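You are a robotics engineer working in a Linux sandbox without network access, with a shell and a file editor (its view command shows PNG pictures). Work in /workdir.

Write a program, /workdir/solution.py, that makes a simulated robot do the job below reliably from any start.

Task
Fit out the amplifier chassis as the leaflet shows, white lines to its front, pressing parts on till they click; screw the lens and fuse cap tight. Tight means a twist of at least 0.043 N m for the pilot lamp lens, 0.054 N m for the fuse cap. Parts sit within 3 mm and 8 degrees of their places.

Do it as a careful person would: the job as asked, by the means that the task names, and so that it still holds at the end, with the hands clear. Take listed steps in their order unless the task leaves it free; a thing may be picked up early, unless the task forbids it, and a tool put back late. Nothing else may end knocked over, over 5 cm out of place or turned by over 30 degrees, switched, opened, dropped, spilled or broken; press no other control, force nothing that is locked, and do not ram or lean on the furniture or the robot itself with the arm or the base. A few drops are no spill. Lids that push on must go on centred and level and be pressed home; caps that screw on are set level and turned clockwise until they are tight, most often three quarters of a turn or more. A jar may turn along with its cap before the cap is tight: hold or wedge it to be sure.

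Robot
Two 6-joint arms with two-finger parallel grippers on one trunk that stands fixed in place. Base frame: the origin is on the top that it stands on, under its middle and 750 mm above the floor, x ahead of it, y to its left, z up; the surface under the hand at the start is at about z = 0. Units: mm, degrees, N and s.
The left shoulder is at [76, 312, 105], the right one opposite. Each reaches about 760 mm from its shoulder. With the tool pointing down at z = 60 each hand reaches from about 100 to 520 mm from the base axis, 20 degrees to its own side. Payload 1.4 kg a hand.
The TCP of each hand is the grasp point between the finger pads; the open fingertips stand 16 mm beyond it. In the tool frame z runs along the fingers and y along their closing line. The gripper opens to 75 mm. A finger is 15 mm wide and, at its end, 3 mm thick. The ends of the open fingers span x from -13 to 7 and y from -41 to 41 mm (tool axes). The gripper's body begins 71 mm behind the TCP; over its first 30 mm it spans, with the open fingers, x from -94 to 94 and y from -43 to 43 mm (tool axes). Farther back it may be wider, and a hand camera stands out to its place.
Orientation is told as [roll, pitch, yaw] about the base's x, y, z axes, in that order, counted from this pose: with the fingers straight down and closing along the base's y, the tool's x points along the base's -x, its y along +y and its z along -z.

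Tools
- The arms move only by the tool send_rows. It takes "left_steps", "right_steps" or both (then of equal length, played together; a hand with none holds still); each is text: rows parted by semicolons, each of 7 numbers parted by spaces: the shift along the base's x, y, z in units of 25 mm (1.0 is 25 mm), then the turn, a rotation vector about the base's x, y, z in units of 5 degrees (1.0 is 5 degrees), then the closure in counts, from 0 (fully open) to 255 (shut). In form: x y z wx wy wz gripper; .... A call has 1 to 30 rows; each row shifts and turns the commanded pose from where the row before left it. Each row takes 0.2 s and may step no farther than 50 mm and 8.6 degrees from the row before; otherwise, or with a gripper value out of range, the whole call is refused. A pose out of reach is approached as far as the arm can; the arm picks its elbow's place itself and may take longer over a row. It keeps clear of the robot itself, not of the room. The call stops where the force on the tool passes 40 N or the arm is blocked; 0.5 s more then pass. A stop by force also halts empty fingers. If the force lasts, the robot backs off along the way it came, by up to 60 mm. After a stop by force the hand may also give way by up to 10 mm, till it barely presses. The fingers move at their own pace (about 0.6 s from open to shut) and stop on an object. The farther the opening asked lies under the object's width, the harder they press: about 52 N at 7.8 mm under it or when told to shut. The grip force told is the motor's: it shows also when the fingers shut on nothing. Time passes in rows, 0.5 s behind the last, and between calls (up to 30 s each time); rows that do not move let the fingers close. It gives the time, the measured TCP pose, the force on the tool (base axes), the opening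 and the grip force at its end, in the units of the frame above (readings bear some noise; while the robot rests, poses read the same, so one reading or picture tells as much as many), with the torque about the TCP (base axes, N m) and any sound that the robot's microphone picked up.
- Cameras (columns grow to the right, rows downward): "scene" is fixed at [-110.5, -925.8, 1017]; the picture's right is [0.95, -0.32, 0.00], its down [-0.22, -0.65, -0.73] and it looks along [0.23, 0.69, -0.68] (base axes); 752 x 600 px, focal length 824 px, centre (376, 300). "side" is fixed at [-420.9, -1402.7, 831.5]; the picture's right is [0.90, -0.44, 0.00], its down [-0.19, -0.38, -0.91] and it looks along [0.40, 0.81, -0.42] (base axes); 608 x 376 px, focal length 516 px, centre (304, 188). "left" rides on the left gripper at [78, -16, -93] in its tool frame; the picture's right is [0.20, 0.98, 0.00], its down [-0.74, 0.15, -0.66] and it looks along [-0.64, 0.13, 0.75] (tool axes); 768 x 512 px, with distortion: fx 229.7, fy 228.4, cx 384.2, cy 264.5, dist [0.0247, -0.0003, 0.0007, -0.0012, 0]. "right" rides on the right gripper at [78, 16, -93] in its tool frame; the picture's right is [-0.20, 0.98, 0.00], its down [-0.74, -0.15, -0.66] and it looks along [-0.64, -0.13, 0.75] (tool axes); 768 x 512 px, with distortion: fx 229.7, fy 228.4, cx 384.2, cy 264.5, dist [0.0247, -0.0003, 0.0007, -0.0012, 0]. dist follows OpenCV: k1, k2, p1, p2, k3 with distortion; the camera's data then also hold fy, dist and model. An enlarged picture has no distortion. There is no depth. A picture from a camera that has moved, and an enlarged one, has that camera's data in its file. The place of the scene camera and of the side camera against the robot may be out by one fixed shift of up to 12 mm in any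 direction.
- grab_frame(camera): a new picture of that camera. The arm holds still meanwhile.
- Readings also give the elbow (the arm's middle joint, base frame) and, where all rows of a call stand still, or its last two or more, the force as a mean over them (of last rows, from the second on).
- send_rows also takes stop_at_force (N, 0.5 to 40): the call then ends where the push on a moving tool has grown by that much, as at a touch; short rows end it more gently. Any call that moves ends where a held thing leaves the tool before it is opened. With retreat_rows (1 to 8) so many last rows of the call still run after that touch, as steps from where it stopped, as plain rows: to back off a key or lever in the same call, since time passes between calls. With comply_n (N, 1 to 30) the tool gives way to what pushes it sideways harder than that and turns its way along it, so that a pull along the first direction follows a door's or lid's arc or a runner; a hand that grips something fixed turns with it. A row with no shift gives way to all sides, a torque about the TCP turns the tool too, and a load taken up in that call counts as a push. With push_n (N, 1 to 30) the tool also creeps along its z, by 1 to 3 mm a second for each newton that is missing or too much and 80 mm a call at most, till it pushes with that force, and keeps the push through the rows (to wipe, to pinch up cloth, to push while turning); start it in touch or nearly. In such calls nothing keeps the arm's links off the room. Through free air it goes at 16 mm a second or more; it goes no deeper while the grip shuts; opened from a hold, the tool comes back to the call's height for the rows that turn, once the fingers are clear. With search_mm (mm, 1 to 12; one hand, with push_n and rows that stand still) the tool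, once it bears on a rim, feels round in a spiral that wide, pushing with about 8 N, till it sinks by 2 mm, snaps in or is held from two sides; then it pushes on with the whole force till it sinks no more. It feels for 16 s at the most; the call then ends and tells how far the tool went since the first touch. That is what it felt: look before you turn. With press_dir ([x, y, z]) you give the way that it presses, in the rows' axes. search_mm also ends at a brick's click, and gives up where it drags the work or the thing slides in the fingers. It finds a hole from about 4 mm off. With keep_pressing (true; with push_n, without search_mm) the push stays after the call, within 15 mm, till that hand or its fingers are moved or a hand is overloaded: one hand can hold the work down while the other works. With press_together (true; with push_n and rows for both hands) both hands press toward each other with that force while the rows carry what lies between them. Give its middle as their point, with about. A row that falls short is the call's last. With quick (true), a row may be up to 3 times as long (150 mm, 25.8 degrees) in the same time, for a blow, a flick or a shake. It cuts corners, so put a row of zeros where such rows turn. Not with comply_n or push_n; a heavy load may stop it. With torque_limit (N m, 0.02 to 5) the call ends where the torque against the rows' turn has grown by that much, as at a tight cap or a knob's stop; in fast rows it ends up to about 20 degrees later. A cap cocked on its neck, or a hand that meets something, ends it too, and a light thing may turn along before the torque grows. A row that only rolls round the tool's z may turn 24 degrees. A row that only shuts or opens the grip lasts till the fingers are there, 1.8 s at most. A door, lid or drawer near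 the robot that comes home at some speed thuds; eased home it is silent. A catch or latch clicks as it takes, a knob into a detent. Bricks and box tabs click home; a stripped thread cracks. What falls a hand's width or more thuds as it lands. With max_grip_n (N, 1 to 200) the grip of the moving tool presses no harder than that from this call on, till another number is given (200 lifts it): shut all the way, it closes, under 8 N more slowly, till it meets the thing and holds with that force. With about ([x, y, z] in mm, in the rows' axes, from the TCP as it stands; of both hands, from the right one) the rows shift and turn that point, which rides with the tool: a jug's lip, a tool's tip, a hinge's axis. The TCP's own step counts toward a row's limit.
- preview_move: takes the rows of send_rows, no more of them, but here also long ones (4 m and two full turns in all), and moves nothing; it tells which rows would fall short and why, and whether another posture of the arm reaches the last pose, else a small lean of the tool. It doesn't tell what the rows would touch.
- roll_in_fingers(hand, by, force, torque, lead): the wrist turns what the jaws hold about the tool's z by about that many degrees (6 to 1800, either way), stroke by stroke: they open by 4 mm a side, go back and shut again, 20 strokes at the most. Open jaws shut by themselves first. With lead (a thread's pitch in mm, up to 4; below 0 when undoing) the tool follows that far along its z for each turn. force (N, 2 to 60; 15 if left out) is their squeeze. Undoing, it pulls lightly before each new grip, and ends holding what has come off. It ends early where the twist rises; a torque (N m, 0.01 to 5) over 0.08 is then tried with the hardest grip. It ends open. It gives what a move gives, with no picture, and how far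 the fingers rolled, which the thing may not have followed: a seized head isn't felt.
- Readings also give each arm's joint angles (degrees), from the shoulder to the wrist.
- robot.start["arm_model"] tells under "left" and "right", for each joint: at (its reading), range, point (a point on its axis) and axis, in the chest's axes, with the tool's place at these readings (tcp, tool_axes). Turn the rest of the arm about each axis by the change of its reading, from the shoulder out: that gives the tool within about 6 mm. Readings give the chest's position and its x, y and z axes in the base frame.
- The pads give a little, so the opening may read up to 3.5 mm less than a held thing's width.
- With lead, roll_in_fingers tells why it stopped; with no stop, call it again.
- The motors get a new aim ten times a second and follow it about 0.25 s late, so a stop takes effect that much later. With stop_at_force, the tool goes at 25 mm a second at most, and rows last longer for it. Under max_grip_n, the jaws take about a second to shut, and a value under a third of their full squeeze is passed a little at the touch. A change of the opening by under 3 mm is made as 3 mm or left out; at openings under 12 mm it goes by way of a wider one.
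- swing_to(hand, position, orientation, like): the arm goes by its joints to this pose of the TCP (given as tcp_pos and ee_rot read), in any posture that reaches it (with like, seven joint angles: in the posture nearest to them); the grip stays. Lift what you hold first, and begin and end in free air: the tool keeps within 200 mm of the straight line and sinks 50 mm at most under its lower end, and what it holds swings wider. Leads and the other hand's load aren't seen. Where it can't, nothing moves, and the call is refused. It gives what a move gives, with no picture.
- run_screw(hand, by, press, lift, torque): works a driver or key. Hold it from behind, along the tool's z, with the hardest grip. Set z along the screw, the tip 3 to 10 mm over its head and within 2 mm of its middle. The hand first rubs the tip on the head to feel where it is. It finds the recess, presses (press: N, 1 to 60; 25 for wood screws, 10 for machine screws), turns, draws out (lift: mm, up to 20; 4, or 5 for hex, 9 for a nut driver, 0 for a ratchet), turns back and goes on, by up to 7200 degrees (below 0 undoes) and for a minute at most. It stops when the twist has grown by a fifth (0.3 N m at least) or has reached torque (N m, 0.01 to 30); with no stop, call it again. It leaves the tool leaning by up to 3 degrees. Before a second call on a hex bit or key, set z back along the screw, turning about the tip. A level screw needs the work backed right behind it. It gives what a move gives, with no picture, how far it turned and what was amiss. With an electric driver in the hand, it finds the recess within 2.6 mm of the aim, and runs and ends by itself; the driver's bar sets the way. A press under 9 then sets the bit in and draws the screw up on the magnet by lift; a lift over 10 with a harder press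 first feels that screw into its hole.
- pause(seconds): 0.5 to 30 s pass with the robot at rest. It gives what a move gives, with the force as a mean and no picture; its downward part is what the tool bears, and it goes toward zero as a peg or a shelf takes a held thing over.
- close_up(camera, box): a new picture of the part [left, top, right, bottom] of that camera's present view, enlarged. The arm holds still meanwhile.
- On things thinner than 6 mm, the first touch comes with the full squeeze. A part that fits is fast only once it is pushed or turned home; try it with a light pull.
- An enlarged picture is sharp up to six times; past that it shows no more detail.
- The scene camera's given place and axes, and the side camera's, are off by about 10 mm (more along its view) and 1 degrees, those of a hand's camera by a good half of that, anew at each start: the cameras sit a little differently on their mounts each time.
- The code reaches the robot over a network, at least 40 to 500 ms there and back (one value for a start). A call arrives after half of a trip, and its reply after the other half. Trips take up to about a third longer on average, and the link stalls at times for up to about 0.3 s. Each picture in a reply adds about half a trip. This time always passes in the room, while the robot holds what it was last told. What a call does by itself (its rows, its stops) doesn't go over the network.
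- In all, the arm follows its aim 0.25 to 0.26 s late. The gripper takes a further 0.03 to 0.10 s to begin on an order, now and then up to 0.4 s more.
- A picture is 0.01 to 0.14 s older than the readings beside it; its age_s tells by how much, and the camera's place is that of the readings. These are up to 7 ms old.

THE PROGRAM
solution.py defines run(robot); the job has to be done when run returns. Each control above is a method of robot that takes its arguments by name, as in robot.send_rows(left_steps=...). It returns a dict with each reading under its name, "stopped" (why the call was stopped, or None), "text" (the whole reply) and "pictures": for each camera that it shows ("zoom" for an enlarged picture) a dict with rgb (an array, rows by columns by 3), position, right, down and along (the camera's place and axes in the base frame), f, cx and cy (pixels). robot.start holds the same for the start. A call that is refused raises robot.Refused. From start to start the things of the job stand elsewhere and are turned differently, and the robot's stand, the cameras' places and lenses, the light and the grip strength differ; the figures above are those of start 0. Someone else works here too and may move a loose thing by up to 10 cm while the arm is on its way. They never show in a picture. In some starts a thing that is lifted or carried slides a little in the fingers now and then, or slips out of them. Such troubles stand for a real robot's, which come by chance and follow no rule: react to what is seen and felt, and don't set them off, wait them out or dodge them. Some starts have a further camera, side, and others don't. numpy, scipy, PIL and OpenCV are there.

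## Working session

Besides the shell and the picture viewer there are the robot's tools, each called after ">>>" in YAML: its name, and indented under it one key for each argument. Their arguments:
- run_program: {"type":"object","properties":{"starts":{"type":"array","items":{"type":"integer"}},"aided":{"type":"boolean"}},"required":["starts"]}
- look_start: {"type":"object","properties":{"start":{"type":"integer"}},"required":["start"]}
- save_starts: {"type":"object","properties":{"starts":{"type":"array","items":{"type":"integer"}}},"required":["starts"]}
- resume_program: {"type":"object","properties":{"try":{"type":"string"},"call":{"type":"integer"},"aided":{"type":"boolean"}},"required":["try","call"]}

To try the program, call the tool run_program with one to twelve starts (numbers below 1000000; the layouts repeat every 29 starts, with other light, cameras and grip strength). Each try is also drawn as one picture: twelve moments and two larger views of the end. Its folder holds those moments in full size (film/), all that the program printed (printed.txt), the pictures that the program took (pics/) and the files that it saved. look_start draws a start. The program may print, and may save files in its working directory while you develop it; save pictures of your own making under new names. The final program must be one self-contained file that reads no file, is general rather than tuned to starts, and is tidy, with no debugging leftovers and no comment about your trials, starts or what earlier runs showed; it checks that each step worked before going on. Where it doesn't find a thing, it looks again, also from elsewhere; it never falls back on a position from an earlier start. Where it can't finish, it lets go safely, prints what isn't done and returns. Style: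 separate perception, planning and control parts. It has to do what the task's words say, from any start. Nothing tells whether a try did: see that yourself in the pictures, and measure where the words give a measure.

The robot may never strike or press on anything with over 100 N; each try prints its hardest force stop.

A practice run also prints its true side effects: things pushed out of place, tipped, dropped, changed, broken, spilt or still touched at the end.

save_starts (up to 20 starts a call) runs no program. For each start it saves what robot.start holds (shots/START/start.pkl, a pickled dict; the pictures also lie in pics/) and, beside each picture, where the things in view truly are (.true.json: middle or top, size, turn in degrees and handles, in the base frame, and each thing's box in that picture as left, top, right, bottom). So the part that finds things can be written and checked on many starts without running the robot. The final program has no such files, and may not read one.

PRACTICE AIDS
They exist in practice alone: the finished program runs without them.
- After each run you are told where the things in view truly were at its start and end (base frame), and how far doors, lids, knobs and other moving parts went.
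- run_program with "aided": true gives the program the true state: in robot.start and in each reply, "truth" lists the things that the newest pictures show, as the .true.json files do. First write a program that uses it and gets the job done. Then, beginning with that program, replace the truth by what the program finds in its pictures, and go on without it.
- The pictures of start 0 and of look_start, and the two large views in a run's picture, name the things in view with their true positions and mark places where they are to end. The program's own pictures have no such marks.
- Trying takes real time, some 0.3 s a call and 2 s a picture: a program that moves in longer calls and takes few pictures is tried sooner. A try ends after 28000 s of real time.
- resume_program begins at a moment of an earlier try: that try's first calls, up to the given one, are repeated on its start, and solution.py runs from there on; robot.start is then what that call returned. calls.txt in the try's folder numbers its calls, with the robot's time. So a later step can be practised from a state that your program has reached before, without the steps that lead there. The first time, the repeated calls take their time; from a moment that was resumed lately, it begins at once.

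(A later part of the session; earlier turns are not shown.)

```bash
cd /workdir && cat src/e_find.py
```

```text
# ======================================================================================
# Perception: finding the parts, their exact poses and their white lines
# ======================================================================================


CONVINCING = 0.31  # the likeness that tells a part from whatever else is on the bench
CERTAIN = 0.55  # the likeness that needs no second look
EXPECTED = 0.24  # the likeness that is enough at the one place where a part belongs


class Ground:
    """The height of what a part can rest on, all over the bench, and the room where none can come to rest."""

    CORNER, SIZE = vec(-260, -640), (520, 1280)

    def __init__(self):
        x, y = np.meshgrid(*[corner + 0.5 + np.arange(size) for corner, size in zip(self.CORNER, self.SIZE)], indexing="ij")
        self.map = np.zeros(self.SIZE, np.float32)
        for solid in floors() + fixtures():
            dx, dy = np.abs(x - solid.T[0, 3]), np.abs(y - solid.T[1, 3])
            over = np.hypot(dx, dy) < solid.half[0] if solid.round else (dx < solid.half[0]) & (dy < solid.half[1])
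            self.map[over] = np.maximum(self.map[over], solid.T[2, 3] + solid.half[2])
        self.barred = Room(furniture() + [block(CHASSIS, CHASSIS_TOP)] + [block(outline, 900.0) for outline, _ in TRANSFORMERS])
        for holes, radius in ((BIG_HOLES, 12.5), (SMALL_HOLES, 8.5), ([FUSE_STAND], 6.0)):
            for hole in holes:
                self.map[np.hypot(x - hole[0], y - hole[1]) < radius] = MAT_TOP

    def under(self, points):
        cells = np.clip(points[..., :2] - self.CORNER, 0, np.subtract(self.SIZE, 1)).astype(int)
        return self.map[cells[..., 0], cells[..., 1]]

    def gap(self, kind, middles, axes):
        """How far each pose of a part hangs over the ground; below zero it is sunk in."""
        down = unit(axes * axes[:, 2:] - EZ + 1e-4 * EX)
        points = hull_of(kind) @ np.stack([down, np.cross(axes, down), axes], 1) + middles[:, None]
        return (points[..., 2] - self.under(points)).min(1)


@functools.lru_cache(maxsize=None)
def hull_of(kind):
    """Points on a part's surface, counted from its middle."""
    rings = [(h, r) for h, r, _ in kind.outline if r > 0.55 * kind.radius or h == 0]
    if kind.glass:
        rings += [(h, kind.glass[2]) for h in np.linspace(*kind.glass[:2], 5)]
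    rings += [((h0 + h1) / 2 + d, r0) for (h0, r0, _), (h1, r1, _) in zip(kind.outline, kind.outline[1:]) if h1 - h0 > 40 for d in (-15, 0, 15)]
    return np.array([r * level(a) + (h - kind.length / 2) * EZ for h, r in rings for a in (0, 60, -60, 180)])


def support_for(kind, middles, axes, scans, sharpness):
    """How much the pictures speak for each pose, per picture that shows it."""
    total, shown, _ = np.sum([scan.evidence(kind, middles, axes, sharpness) for scan in scans], 0)
    return total / (shown + 0.4)


def shading(part, scan):
    """How much the brightness varies across a lying part; zero if that is not in sight."""
    side = unit(cross(part.axis, scan.view.eye - part.middle))
    along, across = np.linspace(-0.35, 0.35, 9) * part.kind.length, np.linspace(-0.72, 0.72, 11) * part.kind.radius
    white, seen = scan.whiteness(part.middle + along[:, None, None] * part.axis + across[:, None] * side)
    rows = white[seen.min(1) > 0]
    return np.ptp(np.median(rows, 0)) if len(rows) > 1 else 0.0


def likeness(part, scans):
    """How much the pictures speak for a part, per millimetre of its edges; over CONVINCING it is there.

    A lying shield differs from a strip of paper or of bare table mainly by its shading."""
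    total, _, length = np.sum([scan.evidence(part.kind, part.middle[None], part.axis[None], 1) for scan in scans], 0)
    flat = part.kind is SHIELD and part.tilt > 60 and 0 < max(shading(part, scan) for scan in scans) < 0.2
    return float(total[0] / (length[0] + 25)) - 0.35 * flat


def can_be(part, scans, ground):
    """Whether a pose is worth weighing: a part can rest there and, if it is a lying shield, its shading is in sight."""
    return (ground.barred.distances(part.middle[None]).min() > 0.4 * part.kind.radius
            and (part.kind is not SHIELD or not 60 < part.tilt < 120 or any(shading(part, scan) for scan in scans)))


def echo(part, scans):
    """The likeness that a lying part also has one length farther on, as it has along any plain strip."""
    shifts = [way * part.kind.length * part.axis for way in (1, -1) if part.tilt > 70]
    return max([0.0] + [likeness(Part(part.kind, shifted(part.T, shift)), scans) for shift in shifts])


def refine(part, scans, ground, shift, lean, sharpnesses, draws=120):
    """A resting part, moved by about this shift and lean (toward its x and y) to where it fits the pictures best."""
    kind, middle, R, lean = part.kind, part.middle, part.T[:3, :3], np.radians(lean) * np.ones(2)
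    for sharpness in sharpnesses:
        def poses(changes):
            return middle + changes[:, :3], unit(R[:, 2] + changes[:, 3:] @ R[:, :2].T)

        def score(changes):
            middles, axes = poses(changes)
            gap = ground.gap(kind, middles, axes)
            return support_for(kind, middles, axes, scans, sharpness) - 0.25 * kind.length * np.log(1 + (gap / 2) ** 2)

        change, fit = best_guess(score, np.diag(vec(shift, shift, shift / 2, *lean)), 2 * draws, 4, draws)
        (middle,), (axis,) = poses(change[None])
        R, shift, lean = frame_on_axis(axis, R[:, 0]), shift * 0.4, lean * 0.4
    return placed(kind, middle, axis, R[:, 0], fit)


def settled(part, scans, ground, shift, lean, sharpnesses, draws=120):
    """Like refine, but a part is taken to stand upright or to lie flat unless the pictures clearly deny it."""
    kind = part.kind
    free = refine(part, scans, ground, shift, lean, sharpnesses, draws)
    if abs(free.tilt - 90 - 57 * kind.droop) < 12:
        true = placed(kind, free.middle, level(heading(free.axis)) - kind.droop * EZ, EZ)
        true = refine(true, scans, ground, shift / 2, (0, lean / 2), sharpnesses, draws // 2)
    elif abs(free.tilt - 90) > 65:
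        axis = np.sign(free.axis[2]) * EZ
        true = placed(kind, free.middle + 0.3 * kind.length * axis[2] * (free.axis - axis), axis, free.T[:3, 0])
        true = refine(true, scans, ground, max(shift / 2, angle_between(axis, free.axis) / 8), 0, sharpnesses, draws // 2)
        if not kind.pins[0]:
            return true
    else:
        return free
    true.score *= 1.15
    return max(free, true, key=lambda p: p.score)


def rough_poses(kind, spots, ground):
    """Every way that a part may stand, lean or lie over these spots, as middles and axes."""
    axes = [EZ] + [level(a) for a in range(0, 360, 20 if kind.length > 30 else 30)]
    axes += [unit(level(a) + steep * EZ) for steep in (1, 2.6) for a in range(0, 360, 45) if kind.pins[0]]
    axes = np.repeat(axes, len(spots), 0)
    middles = np.resize(spots, axes.shape)
    feet = middles - axes * kind.length * 0.4
    level_with = np.where(axes[:, 2] > 0.1, ground.under(feet), np.minimum(ground.under(middles), (ground.under(feet) + ground.under(2 * middles - feet)) / 2 + 5))
    middles[:, 2] = level_with + np.abs(axes[:, 2]) * kind.length / 2 + np.hypot(axes[:, 0], axes[:, 1]) * kind.radius * (1 - 0.6 * axes[:, 2])
    return middles, axes


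def square(middle, half):
    return middle[0] - half, middle[0] + half, middle[1] - half, middle[1] + half


def candidates(kind, count, areas, scans, ground):
    """The most likely poses of a kind of part at so many places within areas, fitted to the pictures."""
    spots = np.array([(x, y, 10.0) for x0, x1, y0, y1 in areas for x in np.arange(x0, x1, 4.5) for y in np.arange(y0, y1, 4.5)])
    spots[:, 2] += ground.under(spots)
    spots = spots[ground.barred.distances(spots).min(1) > 0]
    worth = np.array([scan.worth(spots) for scan in scans]) if len(spots) else np.zeros((len(scans), 0))
    middles, axes = [], []
    for i, scan in enumerate(scans):
        own = spots[(worth.argmax(0) == i) & (worth[i] > 0)]
        if len(own):
            m, a = rough_poses(kind, own, ground)
            score = np.concatenate([scan.evidence(kind, m[k:k + 1500], a[k:k + 1500], 0)[0] for k in range(0, len(m), 1500)])
            best = np.argsort(-score)[:len(score) // 40 + 20]
            middles.append(m[best])
            axes.append(a[best])
    if not middles:
        return []
    middles, axes = np.concatenate(middles), np.concatenate(axes)
    score = support_for(kind, middles, axes, scans, 0)
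    found = []
    for _ in range(count):
        if score.max() < 5:
            break
        near = np.linalg.norm(middles - middles[score.argmax()], axis=1) < 9 + 0.25 * kind.length
        local, tried = score * near, []
        while len(tried) < 4 and local.max() > 0.45 * score.max():
            k = local.argmax()
            tried.append(refine(placed(kind, middles[k], axes[k]), scans, ground, 3.5, 10 * (axes[k, 2] < 1), [0], 40))
            local[axes @ axes[k] > 0.75] = 0
        found += [settled(part, scans, ground, 1.6, 5, [1], 60) for part in sorted(tried, key=lambda p: -p.score)[:2]]
        score[near] = 0
    return found


def overlap(a, b):
    """How deep two parts are sunk into each other."""
    balls = a.balls()
    return float((balls[:, 3] - Room(b.solids()).distances(balls[:, :3]).min(1)).max())


def find_parts(wanted, areas, scans, ground, known=()):
    """Up to the wanted number of each kind of part within areas, other than the known ones.

    The most convincing is taken first, and what it hides no longer speaks for any other."""
    options = [part for kind, count in wanted.items() if count for part in candidates(kind, count + 3, areas, scans, ground)]
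    found, wanted = [], dict(wanted)
    while True:
        options = [part for part in options if wanted[part.kind] and can_be(part, scans, ground)
                   and all(overlap(part, other) < 5 for other in found[-1:] or known)]
        merits = [likeness(part, scans) for part in options]
        merits = [part.score * min(merit - echo(part, scans), 0.8) if merit > CONVINCING else 0 for part, merit in zip(options, merits)]
        if max(merits, default=0) < 8:
            return found and found + find_parts(wanted, areas, scans, ground, [*known, *found])
        part = settled(options[np.argmax(merits)], scans, ground, 1.2, 3, (1, 2), 80)
        part.likeness = likeness(part, scans)
        find_line(part, scans)
        found.append(part)
        wanted[part.kind] -= 1
        for scan in scans:
            scan.cover(part.balls())


def find_in_place(part, scans):
    """Whether the pictures show an upright part just where it is thought to be; looks for its white line there."""
    def score(shifts):
        return support_for(part.kind, part.middle + shifts, np.tile(EZ, (len(shifts), 1)), scans, 1)

    seen = Part(part.kind, shifted(part.T, best_guess(score, np.diag(vec(1.2, 1.2, 0.6)), 150, 3, 60)[0]))
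    find_line(seen, scans)
    if seen.line_seen:
        part.T[:3, :3], part.line_seen = seen.T[:3, :3], True
    return likeness(seen, scans) > EXPECTED


def is_in_stand(part):
    return part.kind is FUSE and not part.history and len(part.failures) < 3 and norm((part.middle - FUSE_STAND)[:2]) < 1


def right_way_round(found, known, scan, ground):
    """Of a pose and its reverse, the one that a picture speaks for. From the side a standing part's ends
    do not show, so it stays the way round that it was known to be."""
    reverse = settled(placed(found.kind, found.middle, -found.axis), [scan], ground, 1.2, 2, (1,), 50)
    if abs(found.axis[2]) > 0.85 and unit(scan.view.eye - found.middle)[2] < 0.45:
        return reverse if reverse.axis @ known.axis > 0.7 else found
    return reverse if reverse.score > found.score + (16 if found.tilt < 30 else 4) else found


def find_again(part, scan, ground, others):
    """Brings a resting part's pose up to date from a close picture; False if it is not there."""
    kind = part.kind
    if is_in_stand(part) and find_in_place(part, [scan]):
        return True
    options = [settled(part, [scan], ground, 2.5, 4, (0, 1), 80)]
    if likeness(options[0], [scan]) < 0.6:
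        options += candidates(kind, 1, [square(part.middle, 27.1)], [scan], ground)
    best = max(options, key=lambda option: option.score)
    if not kind.pins[0]:
        best = right_way_round(best, part, scan, ground)
    enough = CONVINCING if norm(best.middle - part.middle) < 8 else CERTAIN
    merit = likeness(best, [scan])
    if merit < enough or any(overlap(best, other) > 7 for other in others):
        return False
    part.likeness = max(part.likeness, merit)
    best = settled(best, [scan], ground, 0.8, 2, (2,), 80)
    part.line_seen &= norm(best.middle - part.middle) < 4
    part.T = pose(frame_on_axis(best.axis, part.T[:3, 0]), best.T[:3, 3])
    find_line(part, [scan])
    return True


def find_in_hand(part, tool, scan):
    """Brings a held part's pose up to date from a picture; gives whether it has clearly slid."""
    kind, R = part.kind, tool[:3, :3]
    to_middle = (part.middle - apply(tool, 6 * EZ)) @ part.axis
    pivot, leans = part.middle - to_middle * part.axis, np.array([cross(R[:, 1], part.axis), R[:, 1]])

    def fit(spread, sharpnesses):
        def poses(changes):
            axes = unit(part.axis + np.radians(changes[:, 3:]) @ leans)
            return pivot + changes[:, :3] @ R.T + to_middle * axes, axes

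        def score(changes):
            return scan.evidence(kind, *poses(changes), sharpness)[0] - 2 * np.sum((changes / spread) ** 2, 1)

        start = np.zeros(5)
        for step, sharpness in enumerate(sharpnesses):
            start = start + best_guess(lambda c: score(start + c), np.diag(spread) * 0.5 ** step, 300, 4, 100)[0]
        (middle,), (axis,) = poses(start[None])
        return placed(kind, middle, axis, part.T[:3, 0], float(score(start[None])[0]))

    swing = 1.0 if kind.length > 35 else 0.1  # a picture does not tell how a short part leans
    near = vec(1.2, 1.8, 0.9, 1.6 * swing, 0.6 * swing)
    kept = max(fit(near, (1, 2)), fit(near, (2, 2)), key=lambda option: option.score)
    moved = fit(vec(5, 1.8, 7, 3.5 * swing, 0.6 * swing), (0, 1, 2))
    slid = (moved.score - kept.score) * max(likeness(moved, [scan]), 0) > 0.33 * max(kept.score, 40)
    before, cannot_turn = part.T, part.line_seen and kind.pins[0] and not slid
    part.T = (moved if slid else kept).T
    find_line(part, [scan])
    if cannot_turn and part.line_seen and 5 < angle_between(before[:3, 0], part.T[:3, 0]) < 20:  # misled by a finger's edge
        part.T = before
    return slid


def line_evidence(part, scan, angles, shifts):
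    """For the white line at each angle round a part (rows) and shifted aside (columns):
    how strongly it shows there, and how well that place is seen. Near the part's outline it counts as unseen."""
    (h0, r0), (h1, r1), inner, outer, contrast = part.kind.line
    out = np.array([part.T[:3, :3] @ level(a) for a in angles])[:, None, None, None]
    aside, on_side = np.cross(part.axis, out), h0 != h1
    heights, radii = (np.linspace(a, b, 7)[:, None, None] for a, b in ((h0, h1), (r0, r1)))
    across = vec(-outer, -inner, inner, outer)[:, None] + shifts[:, None, None, None] * (not on_side)
    points = part.T[:3, 3] + heights * part.axis + (radii - on_side * across ** 2 / (2 * r1)) * out + across * aside
    white, seen = scan.whiteness(points)
    toward = unit(scan.view.eye - points)
    facing = np.sum(toward * (unit(out + across / r1 * aside) if on_side else part.axis), -1)
    if on_side:
        seen = seen * np.clip((np.sum(toward * out, -1) / np.sqrt(1.001 - (toward @ part.axis) ** 2) - 0.42) * 8, 0, 1)
    sight = (seen * np.clip((facing - 0.12) * 4, 0, 1)).min(-1) * min(1.0, contrast) ** 0.5
    ridge = 2 * np.tanh(np.maximum((white[..., 1:3].mean(-1) - white[..., ::3].max(-1)) / contrast, -0.3) / 2)
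    return np.mean(ridge * sight, -1), sight.mean(-1)


def bar_turn(part, scans, shift):
    """For the bar on a part's top, about along its x and shifted aside: the turn that best fits its long edges,
    or none if they hardly show."""
    height, middle, length, width = part.kind.bar
    turns, along, across = np.arange(-14, 14.1, 0.5), np.linspace(-length, length, 19)[:, None, None], np.arange(-width, width + 0.05, 0.1)[:, None]
    points = np.array([vec(middle, shift, height) + along * level(turn) + across * level(turn + 90) for turn in turns])
    sharpness = np.zeros(len(turns))
    for scan in scans:
        if unit(scan.view.eye - part.at(height)) @ part.axis > 0.15:
            white, seen = scan.whiteness(apply(part.T, points.reshape(-1, 3)).reshape(points.shape))
            sharpness += np.sum(np.mean(np.diff(white) * seen.min((0, 2))[:, None], 1) ** 2, 1)
    turn = turns[ndimage.gaussian_filter1d(sharpness, 2).argmax()]
    return turn if sharpness.max() > 0.012 and abs(turn) < 13 else 0.0


def find_line(part, scans):
    """Turns a part's x to its white line if the pictures show it, else to the side that they show least."""
    if not part.kind.line:
        return
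    angles, shifts = np.arange(0, 360, 1.5), np.linspace(-2.2, 2.2, 23)
    total, weight = np.sum([line_evidence(part, scan, angles, shifts) for scan in scans], 0)
    strength = ndimage.gaussian_filter1d(total / (weight + 0.15), 1.5, axis=0, mode="wrap") - 0.025 * shifts ** 2
    sight = weight[:, weight.shape[1] // 2]
    row, column = np.unravel_index(strength.argmax(), strength.shape)
    shows = strength[row, column] > 0.36
    if shows:
        part.T, part.line_seen = part.T @ pose(rot(EZ * angles[row])), True
    elif sight[0] > 0.5 or not part.line_seen:
        likely = ndimage.gaussian_filter1d(np.exp(-6 * sight) * (2 + np.cos(np.radians(angles))), 20, mode="wrap")
        part.T, part.line_seen = part.T @ pose(rot(EZ * angles[likely.argmax()])), False
    if part.line_seen and part.kind.bar:
        part.T = part.T @ pose(rot(EZ * bar_turn(part, scans, shows * shifts[column])))
```

```bash
cd /workdir && python dev/pl.py 043 918 1100 1600 | cut -c1-2500; grep -n -E "max_grip" runs/043_start918/calls.txt | awk '$2>1150' | cut -c1-150 | head -20
```

```text
177 177
776L@1101(144,429,163) 787L@1116(220,58,303) 792R@1131(161,-52,181) 796L@1147(86,107,194) 799L@1155(246,127,198) 803R@1172(134,-17,198) 813R@1193(133,-12,175) 815R@1194(133,-12,175) 818R@1202(235,-32,176) 827R@1224(232,-22,155) 829R@1224(232,-22,155) 834L@1258(56,142,137) 837L@1263(191,46,303) 840L@1275(232,140,206) 848L@1292(237,142,187) 850L@1293(236,142,187) 853L@1299(228,159,205) 856L@1305(190,57,305) 859L@1317(252,150,188) 863L@1323(257,155,173) 866L@1353(248,150,187) 874L@1371(248,146,166) 876L@1372(248,146,166) 883R@1412(270,-4,185) 891R@1429(267,9,176) 893R@1430(266,9,176) 898L@1467(58,158,116) 903R@1484(99,-46,140) 907L@1493(225,15,303) 910L@1497(77,103,201) 913L@1500(225,15,299) 916L@1505(144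,-59,195) 919L@1508(58,-108,161) 923R@1519(200,-20,259) 926R@1522(133,-66,188) 929R@1524(27,-134,144) 933L@1531(209,94,304) 937L@1559(179,269,201) 944L@1571(163,269,182) 947L@1597(82,195,197)
```

```bash
cd /workdir && python dev/pl.py 043 918 z 898 903 907 910 916 923 926 929 947; head -3 runs/043_start918/calls.txt | cut -c1-200; awk '$2>1440 && $2<1500' runs/043_start918/calls.txt | cut -c1-140
```

```text
1 2.5 s send_rows
2 4.7 s send_rows
3 6.1 s send_rows
838 1461.0 s send_rows
839 1462.4 s send_rows
840 1466.7 s send_rows
841 1466.8 s grab_frame
842 1467.0 s close_up
843 1479.2 s send_rows
844 1484.1 s send_rows
845 1484.2 s grab_frame
846 1484.4 s close_up
847 1489.2 s send_rows
848 1492.6 s send_rows
849 1492.7 s grab_frame
850 1492.9 s close_up
851 1496.6 s send_rows
852 1496.8 s grab_frame
853 1497.0 s close_up
```

View /workdir/v/pl.png

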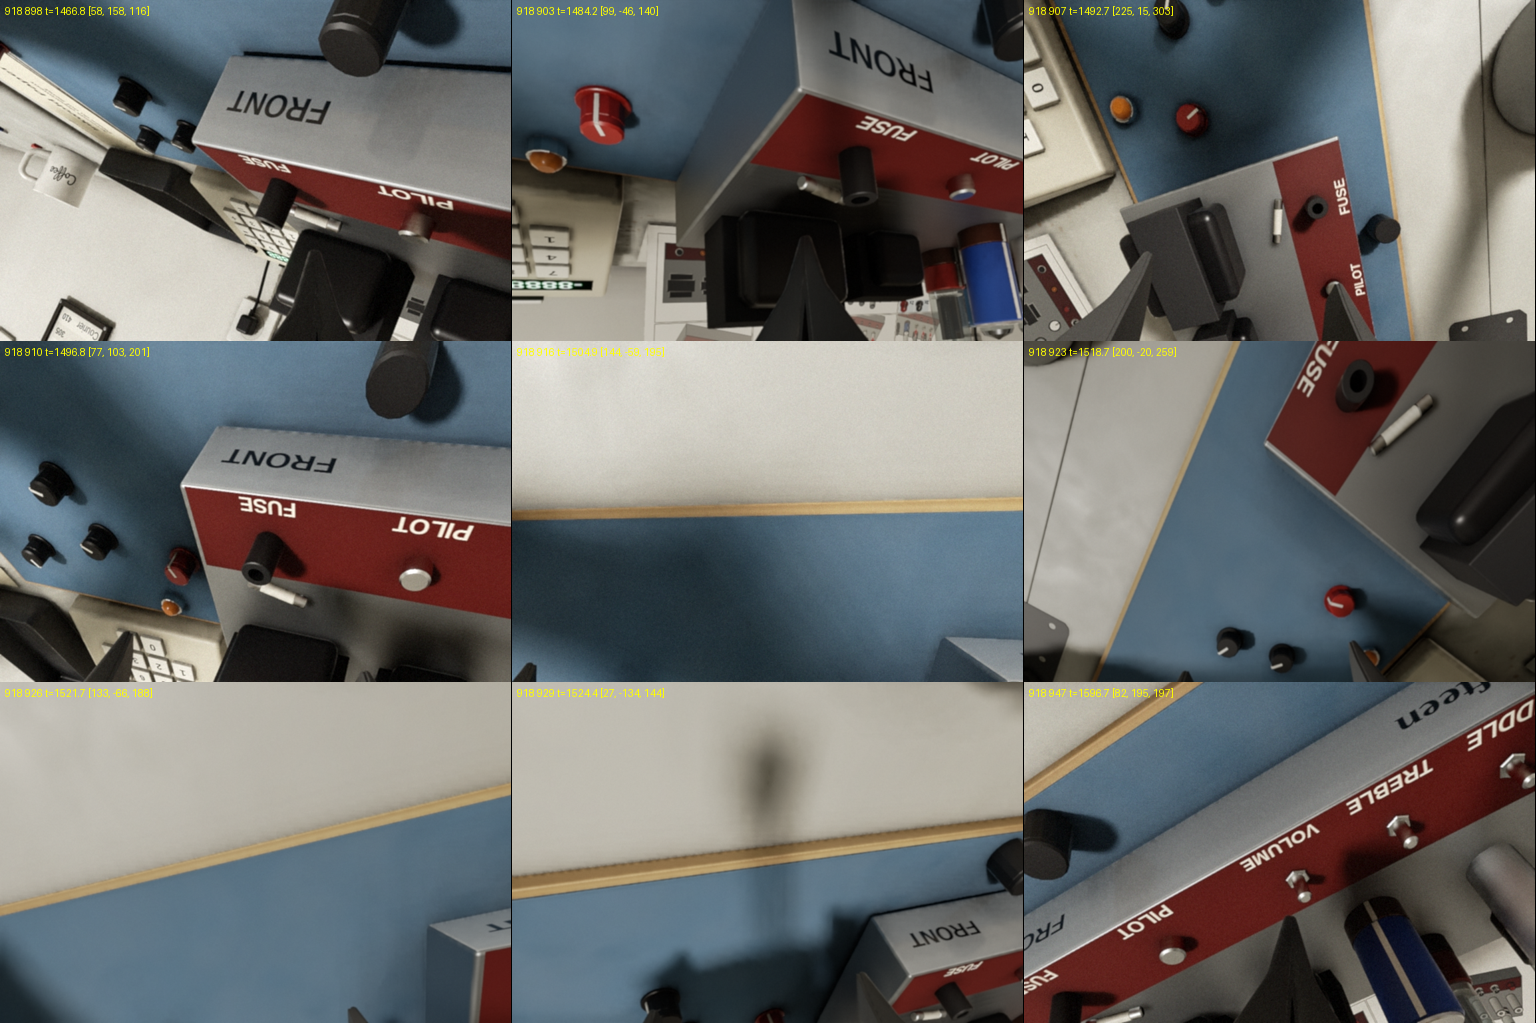

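```bash
cd /workdir && python dev/pl.py 043 918 1600 2300 | cut -c1-2500; python dev/pl.py 043 918 z 834 837 840 848 853 856 863 874 891
```

```text
177 177
954L@1608(70,205,178) 957L@1635(149,228,203) 966L@1649(154,225,183) 969L@1681(172,309,204) 978L@1693(150,309,185) 980L@1694(150,309,185) 983L@1728(102,179,203) 987L@1761(72,203,188) 994L@1772(61,216,173) 997L@1805(102,174,190) 1005L@1820(106,178,172) 1008L@1852(80,229,202) 1016L@1864(102,205,194) 1019L@1898(163,282,225) 1026L@1909(150,290,207) 1030R@1951(133,67,108) 1035L@1960(87,281,261) 1039R@2001(139,67,118) 1043L@2042(127,321,218) 1048R@2082(134,72,119) 1055R@2094(125,99,101) 1057R@2094(125,99,101) 1061L@2133(83,245,202) 1068L@2145(88,248,180) 1071L@2155(87,280,259) 1076L@2168(87,281,259) 1081L@2181(86,280,260)
```

View /workdir/v/pl.png

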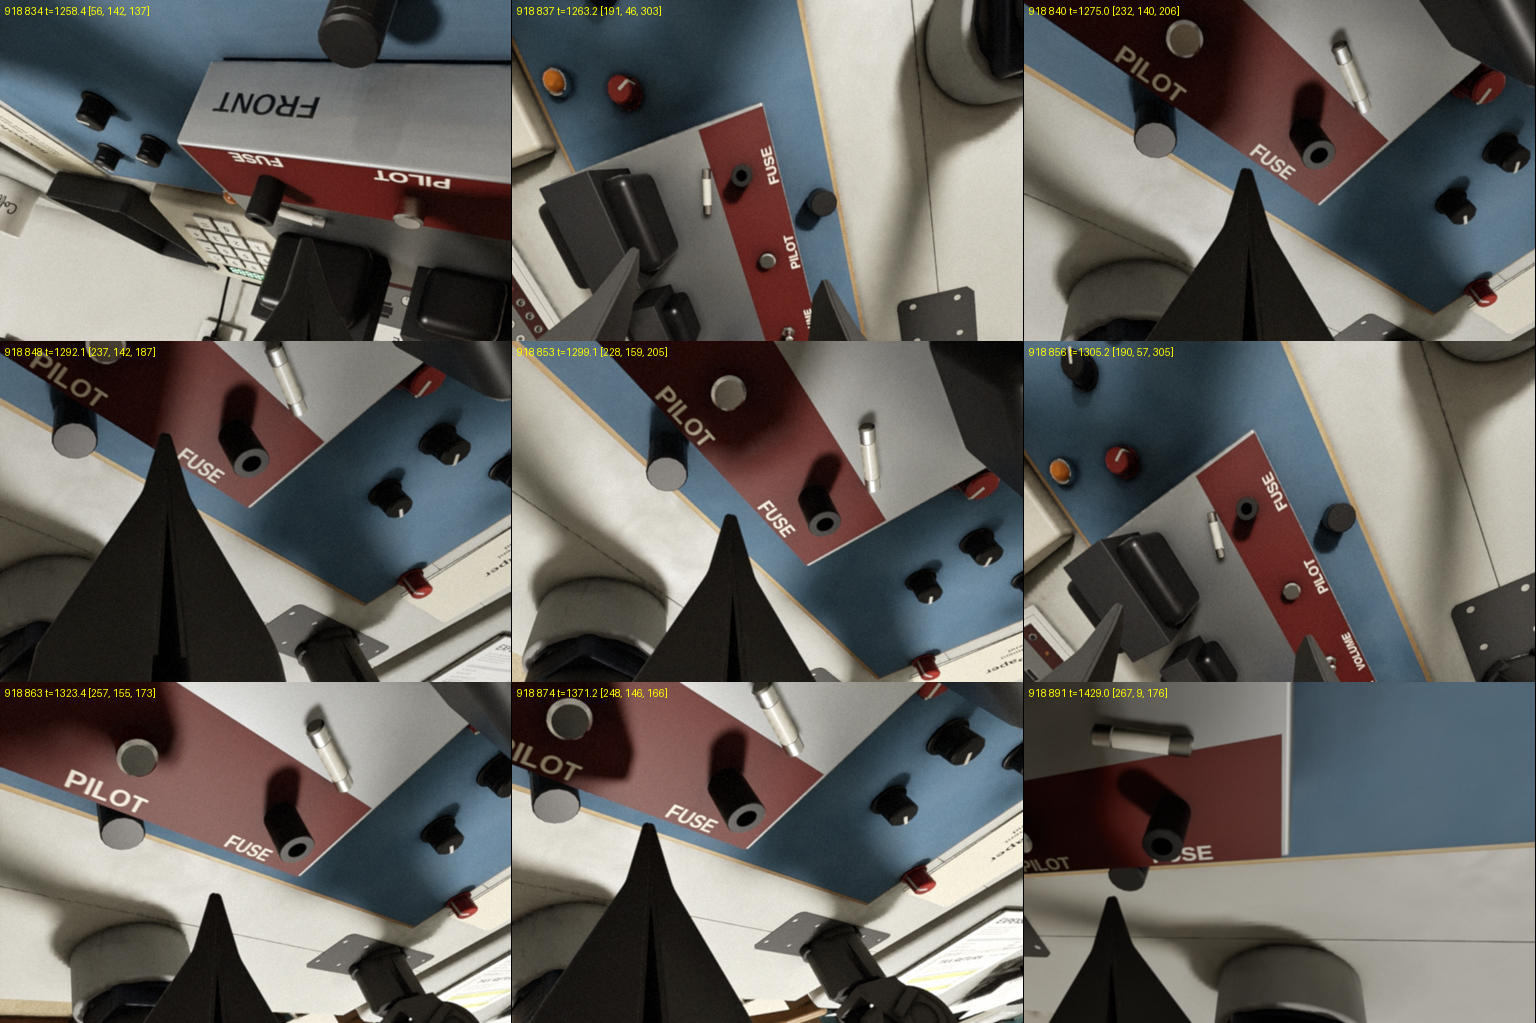

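```bash
cd /workdir && cat src/h_arm.py; sed -n 1,80p src/f_paths.py
```

```text
# ======================================================================================
# Control: one arm. Its joints are soft, so it is told poses through its model, and presses
# by aiming beyond what it touches.
# ======================================================================================


class Setback(Exception):
    """A step did not go as it should."""


class GiveUp(Exception):
    """The job cannot go on."""


def closure_for(gap):
    return int(np.clip(round(255 * (1 - gap / OPEN)), 0, 255))


class Arm:
    BENCH_GUESS = vec(260.0, 120.0, 0.0)
    LEFT_LENS = vec(77.5, -16.1, -93.4)  # in the tool frame, as the robot reckons it

    def __init__(self, robot, name):
        self.robot, self.name = robot, name
        self.kinematics = Kinematics(robot.start["arm_model"][name], robot.start["chest position"])
        self.model = ArmModel(self.kinematics, self.BENCH_GUESS)
        self.rest_posture = vec(50.0 * self.kinematics.sign_of_side, -28.0, 108.0, 80.0, 0.0, 0.0)
        self.closure, self.play, self.q, self.clicked = 0, 0.0, None, False
        self.part, self.held, self.held_gap = None, None, 0.0
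        self._note(robot.start)
        self.aim, camera = self.read, View(robot.start["pictures"][name]).T
        self.lens = pose((inv(self.read) @ camera)[:3, :3], self.LEFT_LENS * (1, self.kinematics.sign_of_side, 1))
        self.camera_shift = (camera - self.read @ self.lens)[:3, 3]  # by which all its pictures are told to be off

    def _note(self, reply):
        self.reply, self.gap = reply, reply[f"{self.name}_finger_gap"]
        self.clicked |= bool(re.search(r"heard:.*(snap|click)", reply["text"]))
        self._note_pose(pose_from_reading(reply[f"{self.name}_tcp_pos"], reply[f"{self.name}_ee_rot"]))

    def _note_pose(self, read):
        self.read, q = read, self.kinematics.inverse(read)
        self._note_swing(self.kinematics.from_reading(self.reply[f"{self.name}_joint angles"]) if np.isnan(q).any() else q)
        if self.part:
            self.part.T = self.tool @ self.held

    def _note_swing(self, q):
        if self.q is not None:
            self.play = float(np.clip(self.play + (q[0] - self.q[0]) / 0.15, -1, 1))
        self.q = q

    @property
    def tool(self):
        """Where the tool truly is."""
        return self.model.tool(self.q, self.play)

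    @property
    def aimed(self):
        """Where the tool would truly be if it touched nothing."""
        q = self.kinematics.inverse(self.aim)
        return self.tool if np.isnan(q).any() else self.model.tool(q, self.play)

    @property
    def foot(self):
        return self.model.on_bench(self.kinematics.base * (1, 1, 0))

    @property
    def load(self):
        """The held part as balls in the tool frame."""
        return Part(self.part.kind, self.held).balls() if self.part else None

    def solids(self, q=None):
        """The arm as an obstacle for the other one, with the room that the robot keeps round it."""
        (shoulder, elbow, wrist, root), T = self.model.chain(self.q if q is None else q)
        return [post(shoulder + 60 * EZ, 85), rod(shoulder, elbow, 80), rod(elbow, wrist, 80), rod(wrist, root, 80),
                Solid(T @ pose(p=(5, 0, -110)), (140, 100, 90)), Solid(T @ pose(p=(-35, 0, -12)), (75, 80, 48))]

    def stand_solids(self):
        """The arm's own foot, and the mast that stands between the arms."""
        x, y, _ = self.foot
        mast = self.model.on_bench(vec(-20, 0, 0)) * (1, 1, 0)
        return [block((x - 52, x + 52, y - 118, y + 118), 35.0), post(vec(x, y, 130), 58), post(mast + 700 * EZ, 86)]

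    def reaches(self, T, margin=-2.0):
        return self.kinematics.margin(self.model.joints(T, self.play)) > margin

    def posture(self, T):
        if not self.reaches(T):
            raise Setback(f"a pose is out of the {self.name} arm's reach")
        return self.model.joints(T, self.play)

    def _row(self, A, B):
        step = np.concatenate([(B[:3, 3] - A[:3, 3]) / 25.0, rotvec(B[:3, :3] @ A[:3, :3].T) / 5.0])
        return " ".join(f"{v:.4f}" for v in step) + f" {self.closure}"

    def _send(self, aims, **options):
        """Steps through these aims, given as the motors read them; gives why it has not got there, if so."""
        for first in range(0, len(aims), 30):
            poses = [self.aim] + aims[first:first + 30]
            rows = "; ".join(self._row(A, B) for A, B in zip(poses, poses[1:]))
            try:
                self._note(self.robot.send_rows(**{f"{self.name}_steps": rows}, **options))
            except self.robot.Refused as refusal:
                raise Setback(f"a move was refused: {refusal}")
            stopped = self.reply["stopped"]
            self.aim = self.read if stopped else poses[-1]
            if self.part and (stopped or self.gap < 0.5 * self.held_gap):
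                self._note(self.robot.pause(seconds=0.5))
                if self.gap < 0.5 * self.held_gap:
                    raise Setback(f"the {self.part.kind.name} has left the fingers")
            if stopped or "out of reach" in self.reply["text"]:
                return stopped or "a pose is out of its reach"
        return None

    def _send_all(self, aims, **options):
        stopped = self._send(aims, **options)
        if stopped:
            raise Setback(f"the {self.name} arm was stopped: {stopped}")

    def follow(self, path, stride=42.0):
        """Goes through a path of postures in free air, slowing down at its corners."""
        aims, self.aim = [], self.read
        for a, b in zip(path, path[1:]):
            fine = [self.kinematics.forward(q) for q in np.linspace(a, b, 17)]
            gaps = np.array([pose_gap(A, B) for A, B in zip(fine, fine[1:])]).max(0) * 16
            count = math.ceil(max(gaps[0] / stride, gaps[1] / 8.2, 0.01))
            pace = np.concatenate([[0.35], np.ones(count - 1), [0.45, 0.2]])
            aims += [self.kinematics.forward(a + (b - a) * share) for share in np.cumsum(pace) / pace.sum()]
            self._note_swing(b)
        self._send_all(aims)
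        if pose_gap(self.read, self.aim)[0] > 22:
            raise Setback(f"the {self.name} arm is held up")

    def _pressing(self, q, force, outward=0.0):
        """The joints to aim for, so that the held part's foot, stopped at a posture, presses down."""
        kinematics = self.kinematics
        return np.clip(kinematics.pressing(q, self.held[:3, 3], force, outward), kinematics.low + 1, kinematics.high - 1)

    def _aims(self, poses, stride, force=0.0):
        """The aims along straight lines through true poses, at most a stride apart."""
        aims = [self.aim]
        for q in map(self.posture, poses):
            A, B = aims[-1], self.kinematics.forward(self._pressing(q, force) if force else q)
            distance, angle = pose_gap(A, B)
            count = math.ceil(max(distance / stride, angle / 8.4, 0.01))
            aims += [blend(A, B, (i + 1) / count) for i in range(count)]
        return aims[1:]

    def glide(self, *poses, stride=8.0):
        self._send_all(self._aims(poses, stride))

    def pull(self, T):
        """Aims for a pose that the held part may keep the hand from; False if it is cut short."""
        return not self._send(self._aims([T], 4.0))

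    def rub(self, poses, force):
        """Draws the held part's foot over a surface with this force, or more where the arm is stiff,
        and ends bearing on it a little harder."""
        q, forward = self.posture(poses[-1]), self.kinematics.forward
        give = max(forward(q)[2, 3] - forward(self._pressing(q, 1.0))[2, 3], 0.7)
        self._send_all(self._aims(poses, 9.0, force * max(1, 2 / give)) + [forward(self._pressing(q, max(5, 7 / give)))])

    def close_in(self, T, last=8.0):
        """Goes straight to a pose, and makes up for its lag before the last stretch; gives whether nothing held it up."""
        near = blend(T, self.tool, min(last / (pose_gap(T, self.tool)[0] + 1e-6), 0.6))
        for goal, within in ((near, 12.0), (T, 6.0)):
            self.aim = self.read
            self.glide(goal)
            if pose_gap(self.tool, goal)[0] > within:
                return False
        self.settle(T, 1.6, 2)
        return pose_gap(self.tool, T)[0] < 4

    def twist(self, poses, torque):
        """Turns through true poses; gives whether this much torque has stopped it."""
        stopped = self._send(self._aims(poses, 12.0), torque_limit=torque)
        if stopped and "torque" not in stopped:
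            raise Setback(f"the {self.name} arm was stopped: {stopped}")
        return bool(stopped)

    def settle(self, T, within=0.8, tries=3):
        """Corrects what the soft joints leave over; only for use in free air."""
        for _ in range(tries):
            if max(pose_gap(self.tool, T)) < within:
                break
            self.aim = self.read
            self.glide(T, stride=6.0)

    def press(self, q, force):
        """Presses the held part's foot down on what has stopped it at a posture; False if it is cut short.

        Close to its own stand the arm also presses a little outward, since it may not aim into the stand."""
        start = self.kinematics.inverse(self.aim)
        goal = self._pressing(q, force, 0.1 * (norm((self.part.middle - self.foot)[:2]) < 175))
        count = math.ceil(np.abs(goal - start).max() / 0.8 + 0.01)
        return not self._send([self.kinematics.forward(step) for step in np.linspace(start, goal, count + 1)[1:]])

    def set_gap(self, gap, force=200):
        self.closure = closure_for(gap)
        self._send([self.aim], max_grip_n=force)

    def grip(self, part, force):
        """Closes the fingers on a part, which comes to lie midway between them."""
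        self.set_gap(0, force)
        held = Part(part.kind, inv(self.tool) @ part.T)
        if abs(held.axis[1]) > 0.7:
            touch, R = held.middle, align(held.axis, held.axis * EY)
        else:
            touch, R = held.at((10 * EZ - held.at(0)) @ held.axis), align(held.axis, held.axis * (1, 0, 1))
        self.held = pose(R @ held.T[:3, :3], touch * (1, 0, 1) + R @ (held.at(0) - touch))
        self.part, self.held_gap = part, self.gap

    def release(self, gap, gently=False):
        """Opens the fingers; gently, they first let the part come to rest between them."""
        self.part = None
        if gently:
            self.set_gap(self.gap + 4.5)
        self.set_gap(gap)

    def picture(self, box=None):
        """A picture from the hand's camera, or an enlarged part of it, with the lens's true pose."""
        if box is None:
            reply = self.robot.grab_frame(camera=self.name)
        else:
            reply = self.robot.close_up(camera=self.name, box=[int(round(b)) for b in box])
        view = View(reply["pictures"]["zoom" if box is not None else self.name])
        camera = shifted(view.T, -self.camera_shift)
        if box is None:  # the arm may have crept on since its last reading
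            self._note_pose(camera @ inv(self.lens))
        view.shot = Shot(self.q, self.play, inv(self.read) @ camera)
        view.past_fingers = view.shot.lens[:3, :3].T @ vec(1.0, 0.0, 0.62)
        view.T, view.gap = self.model.camera(view.shot), self.gap
        return view


# ======================================================================================
# Planning: the arm's shape, clear paths and places to look from
# ======================================================================================

OPEN = 75.0
LINK_RADIUS = 41.0
RANDOM = np.random.default_rng(0)


def finger_edge(z):
    """The x of a finger's sloping edge; its straight edge is at x = 7 and its tip at z = 16."""
    return np.interp(z, (-50, -40, -20, 0, 8, 16), (-95, -68, -44, -24, -13, -8))


@functools.lru_cache(maxsize=None)
def hand_balls(gap, side):
    """Balls (x, y, z, radius in the tool frame) that fill the fingers, the gripper and its camera."""
    balls = []
    for z in (15.5, 10, 4, -3, -11, -20, -30, -41, -53):
        r = np.interp(z, (-55, -30, -10, 0, 7, 16), (22, 13, 8, 5.5, 4.4, 3)) / 2
        far = finger_edge(z)
        for x in np.linspace(7 - r, far + r, 1 + math.ceil((7 - far - 2 * r) / max(5, 1.6 * r))):
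            balls += [(x, s * (gap / 2 + r), z, r) for s in (1, -1)]
    wide = max(45, gap / 2 + 25) - 12
    balls += [(x, y, -77, 12.5) for x in np.linspace(-83, -5, 5) for y in np.linspace(-wide, wide, 6)]
    balls += [(-44, 0, z, 31) for z in (-105, -130, -155, -178)]
    balls += [(-15 + 93 * t, -16 * side * t, -118, 10) for t in np.linspace(0, 1, 7)]
    return np.array(balls + [(88, -16 * side, -103, 20)], float)


@functools.lru_cache(maxsize=None)
def hand_groups(gap, closed_gap, side):
    """The hand's balls and its closed fingertips in groups of neighbours.

    The balls are made the larger the farther they are from the fingertips."""
    closed = hand_balls(closed_gap, side)
    balls = np.concatenate([hand_balls(gap, side), closed[closed[:, 2] > 0]])
    balls[:, 3] += 0.03 * np.maximum(np.hypot(balls[:, 0], balls[:, 2] - 8) - 15, 0)
    groups = [balls]
    while len(groups) < 16:
        group = groups.pop(int(np.argmax([np.ptp(g[:, :3], axis=0).max() * len(g) ** 0.5 for g in groups])))
        along = group[:, np.ptp(group[:, :3], axis=0).argmax()]
        groups += [group[along <= along.mean()], group[along > along.mean()]]
    return np.array([np.resize(group, (max(map(len, groups)), 4)) for group in groups])


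class Clearance:
    """How far an arm, with its fingers at a gap and a load (balls in the tool frame), keeps from a room."""

    LEVERS = np.radians(vec(430, 430, 380, 260, 190, 110))

    def __init__(self, model, room, gap, load=None):
        self.model, self.room = model, room
        self.balls = hand_balls(round(gap), model.kinematics.sign_of_side)
        if load is not None:
            self.balls = np.concatenate([self.balls, load])

    def of_hand(self, T):
        return float((self.room.distances(apply(T, self.balls[:, :3])).min(1) - self.balls[:, 3]).min())

    def of_arm(self, q):
        (shoulder, elbow, wrist, root), T = self.model.chain(q)
        links = np.concatenate([np.linspace(elbow, wrist, 6, endpoint=False), apply(T, self.model.kinematics.wrist_points(q))])
        clear = self.room.distances(np.concatenate([apply(T, self.balls[:, :3]), links])).min(1)
        clear -= np.concatenate([self.balls[:, 3], np.full(len(links), LINK_RADIUS)])
        return float(min(clear.min(), 3.5 * self.model.kinematics.folding_margin(q), (root - shoulder) @ level(q[0]) - 45))

    def travel(self, a, b):
        """About the farthest that any point of the hand goes between two postures."""
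        return norm((b - a) * self.LEVERS)


def plan_path(clearance, start, goal, margin=16.0):
    """Postures from start to goal, clear of the room between each and the next; None if none are found.

    Close to either end the path may come as near to things as that end does."""
    ends = [(q, min(clearance.of_arm(q) - 1.0, margin)) for q in (start, goal)]
```

```bash
cd /workdir && awk '$2>1125 && $2<1265' runs/043_start918/calls.txt | cut -c1-60 | tr '\n' ';'; python dev/pl.py 043 918 z 792 796 799 803 813 818; ls runs/043_start918 runs/043_start918/film; ls runs/043_start918/pics | awk -F_ '$1>=786 && $1<=836' | grep png | tr '\n' ' '
```

```text
737 1125.8 s send_rows;738 1131.2 s send_rows;739 1131.3 s grab_frame;740 1131.5 s close_up;741 1141.7 s send_rows;742 1146.9 s send_rows;743 1147.0 s grab_frame;744 1147.2 s close_up;745 1154.8 s send_rows;746 1154.9 s grab_frame;747 1155.1 s close_up;748 1166.1 s send_rows;749 1171.5 s send_rows;750 1171.6 s grab_frame;751 1171.8 s close_up;752 1172.8 s send_rows;753 1174.2 s send_rows;754 1175.2 s send_rows;755 1181.8 s send_rows;756 1188.4 s send_rows;757 1190.6 s send_rows;758 1193.0 s send_rows;759 1193.1 s grab_frame;760 1193.3 s close_up;761 1193.6 s grab_frame;762 1193.8 s close_up;763 1202.4 s send_rows;764 1202.5 s grab_frame;765 1202.7 s close_up;766 1203.7 s send_rows;767 1205.1 s send_rows;768 1206.1 s send_rows;769 1212.7 s send_rows;770 1219.3 s send_rows;771 1221.5 s send_rows;772 1223.8 s send_rows;773 1223.9 s grab_frame;774 1224.1 s close_up;775 1224.4 s grab_frame;776 1224.6 s close_up;777 1254.0 s send_rows;778 1258.3 s send_rows;779 1258.4 s grab_frame;780 1258.6 s close_up;781 1263.2 s send_rows;782 1263.2 s grab_frame;783 1263.5 s close_up;runs/043_start918:
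calls.txt
film
film.png
pics
printed.txt
solution.py

runs/043_start918/film:
00_0s.png
01_56s.png
02_115s.png
03_204s.png
04_324s.png
05_505s.png
06_698s.png
07_954s.png
08_1173s.png
09_1479s.png
10_1761s.png
11_2185s.png
787_left.png 788_zoom.png 792_right.png 793_zoom.png 796_left.png 797_zoom.png 799_left.png 800_zoom.png 803_right.png 804_zoom.png 813_right.png 814_zoom.png 815_right.png 816_zoom.png 818_right.png 819_zoom.png 827_right.png 828_zoom.png 829_right.png 830_zoom.png 834_left.png 835_zoom.png 
```

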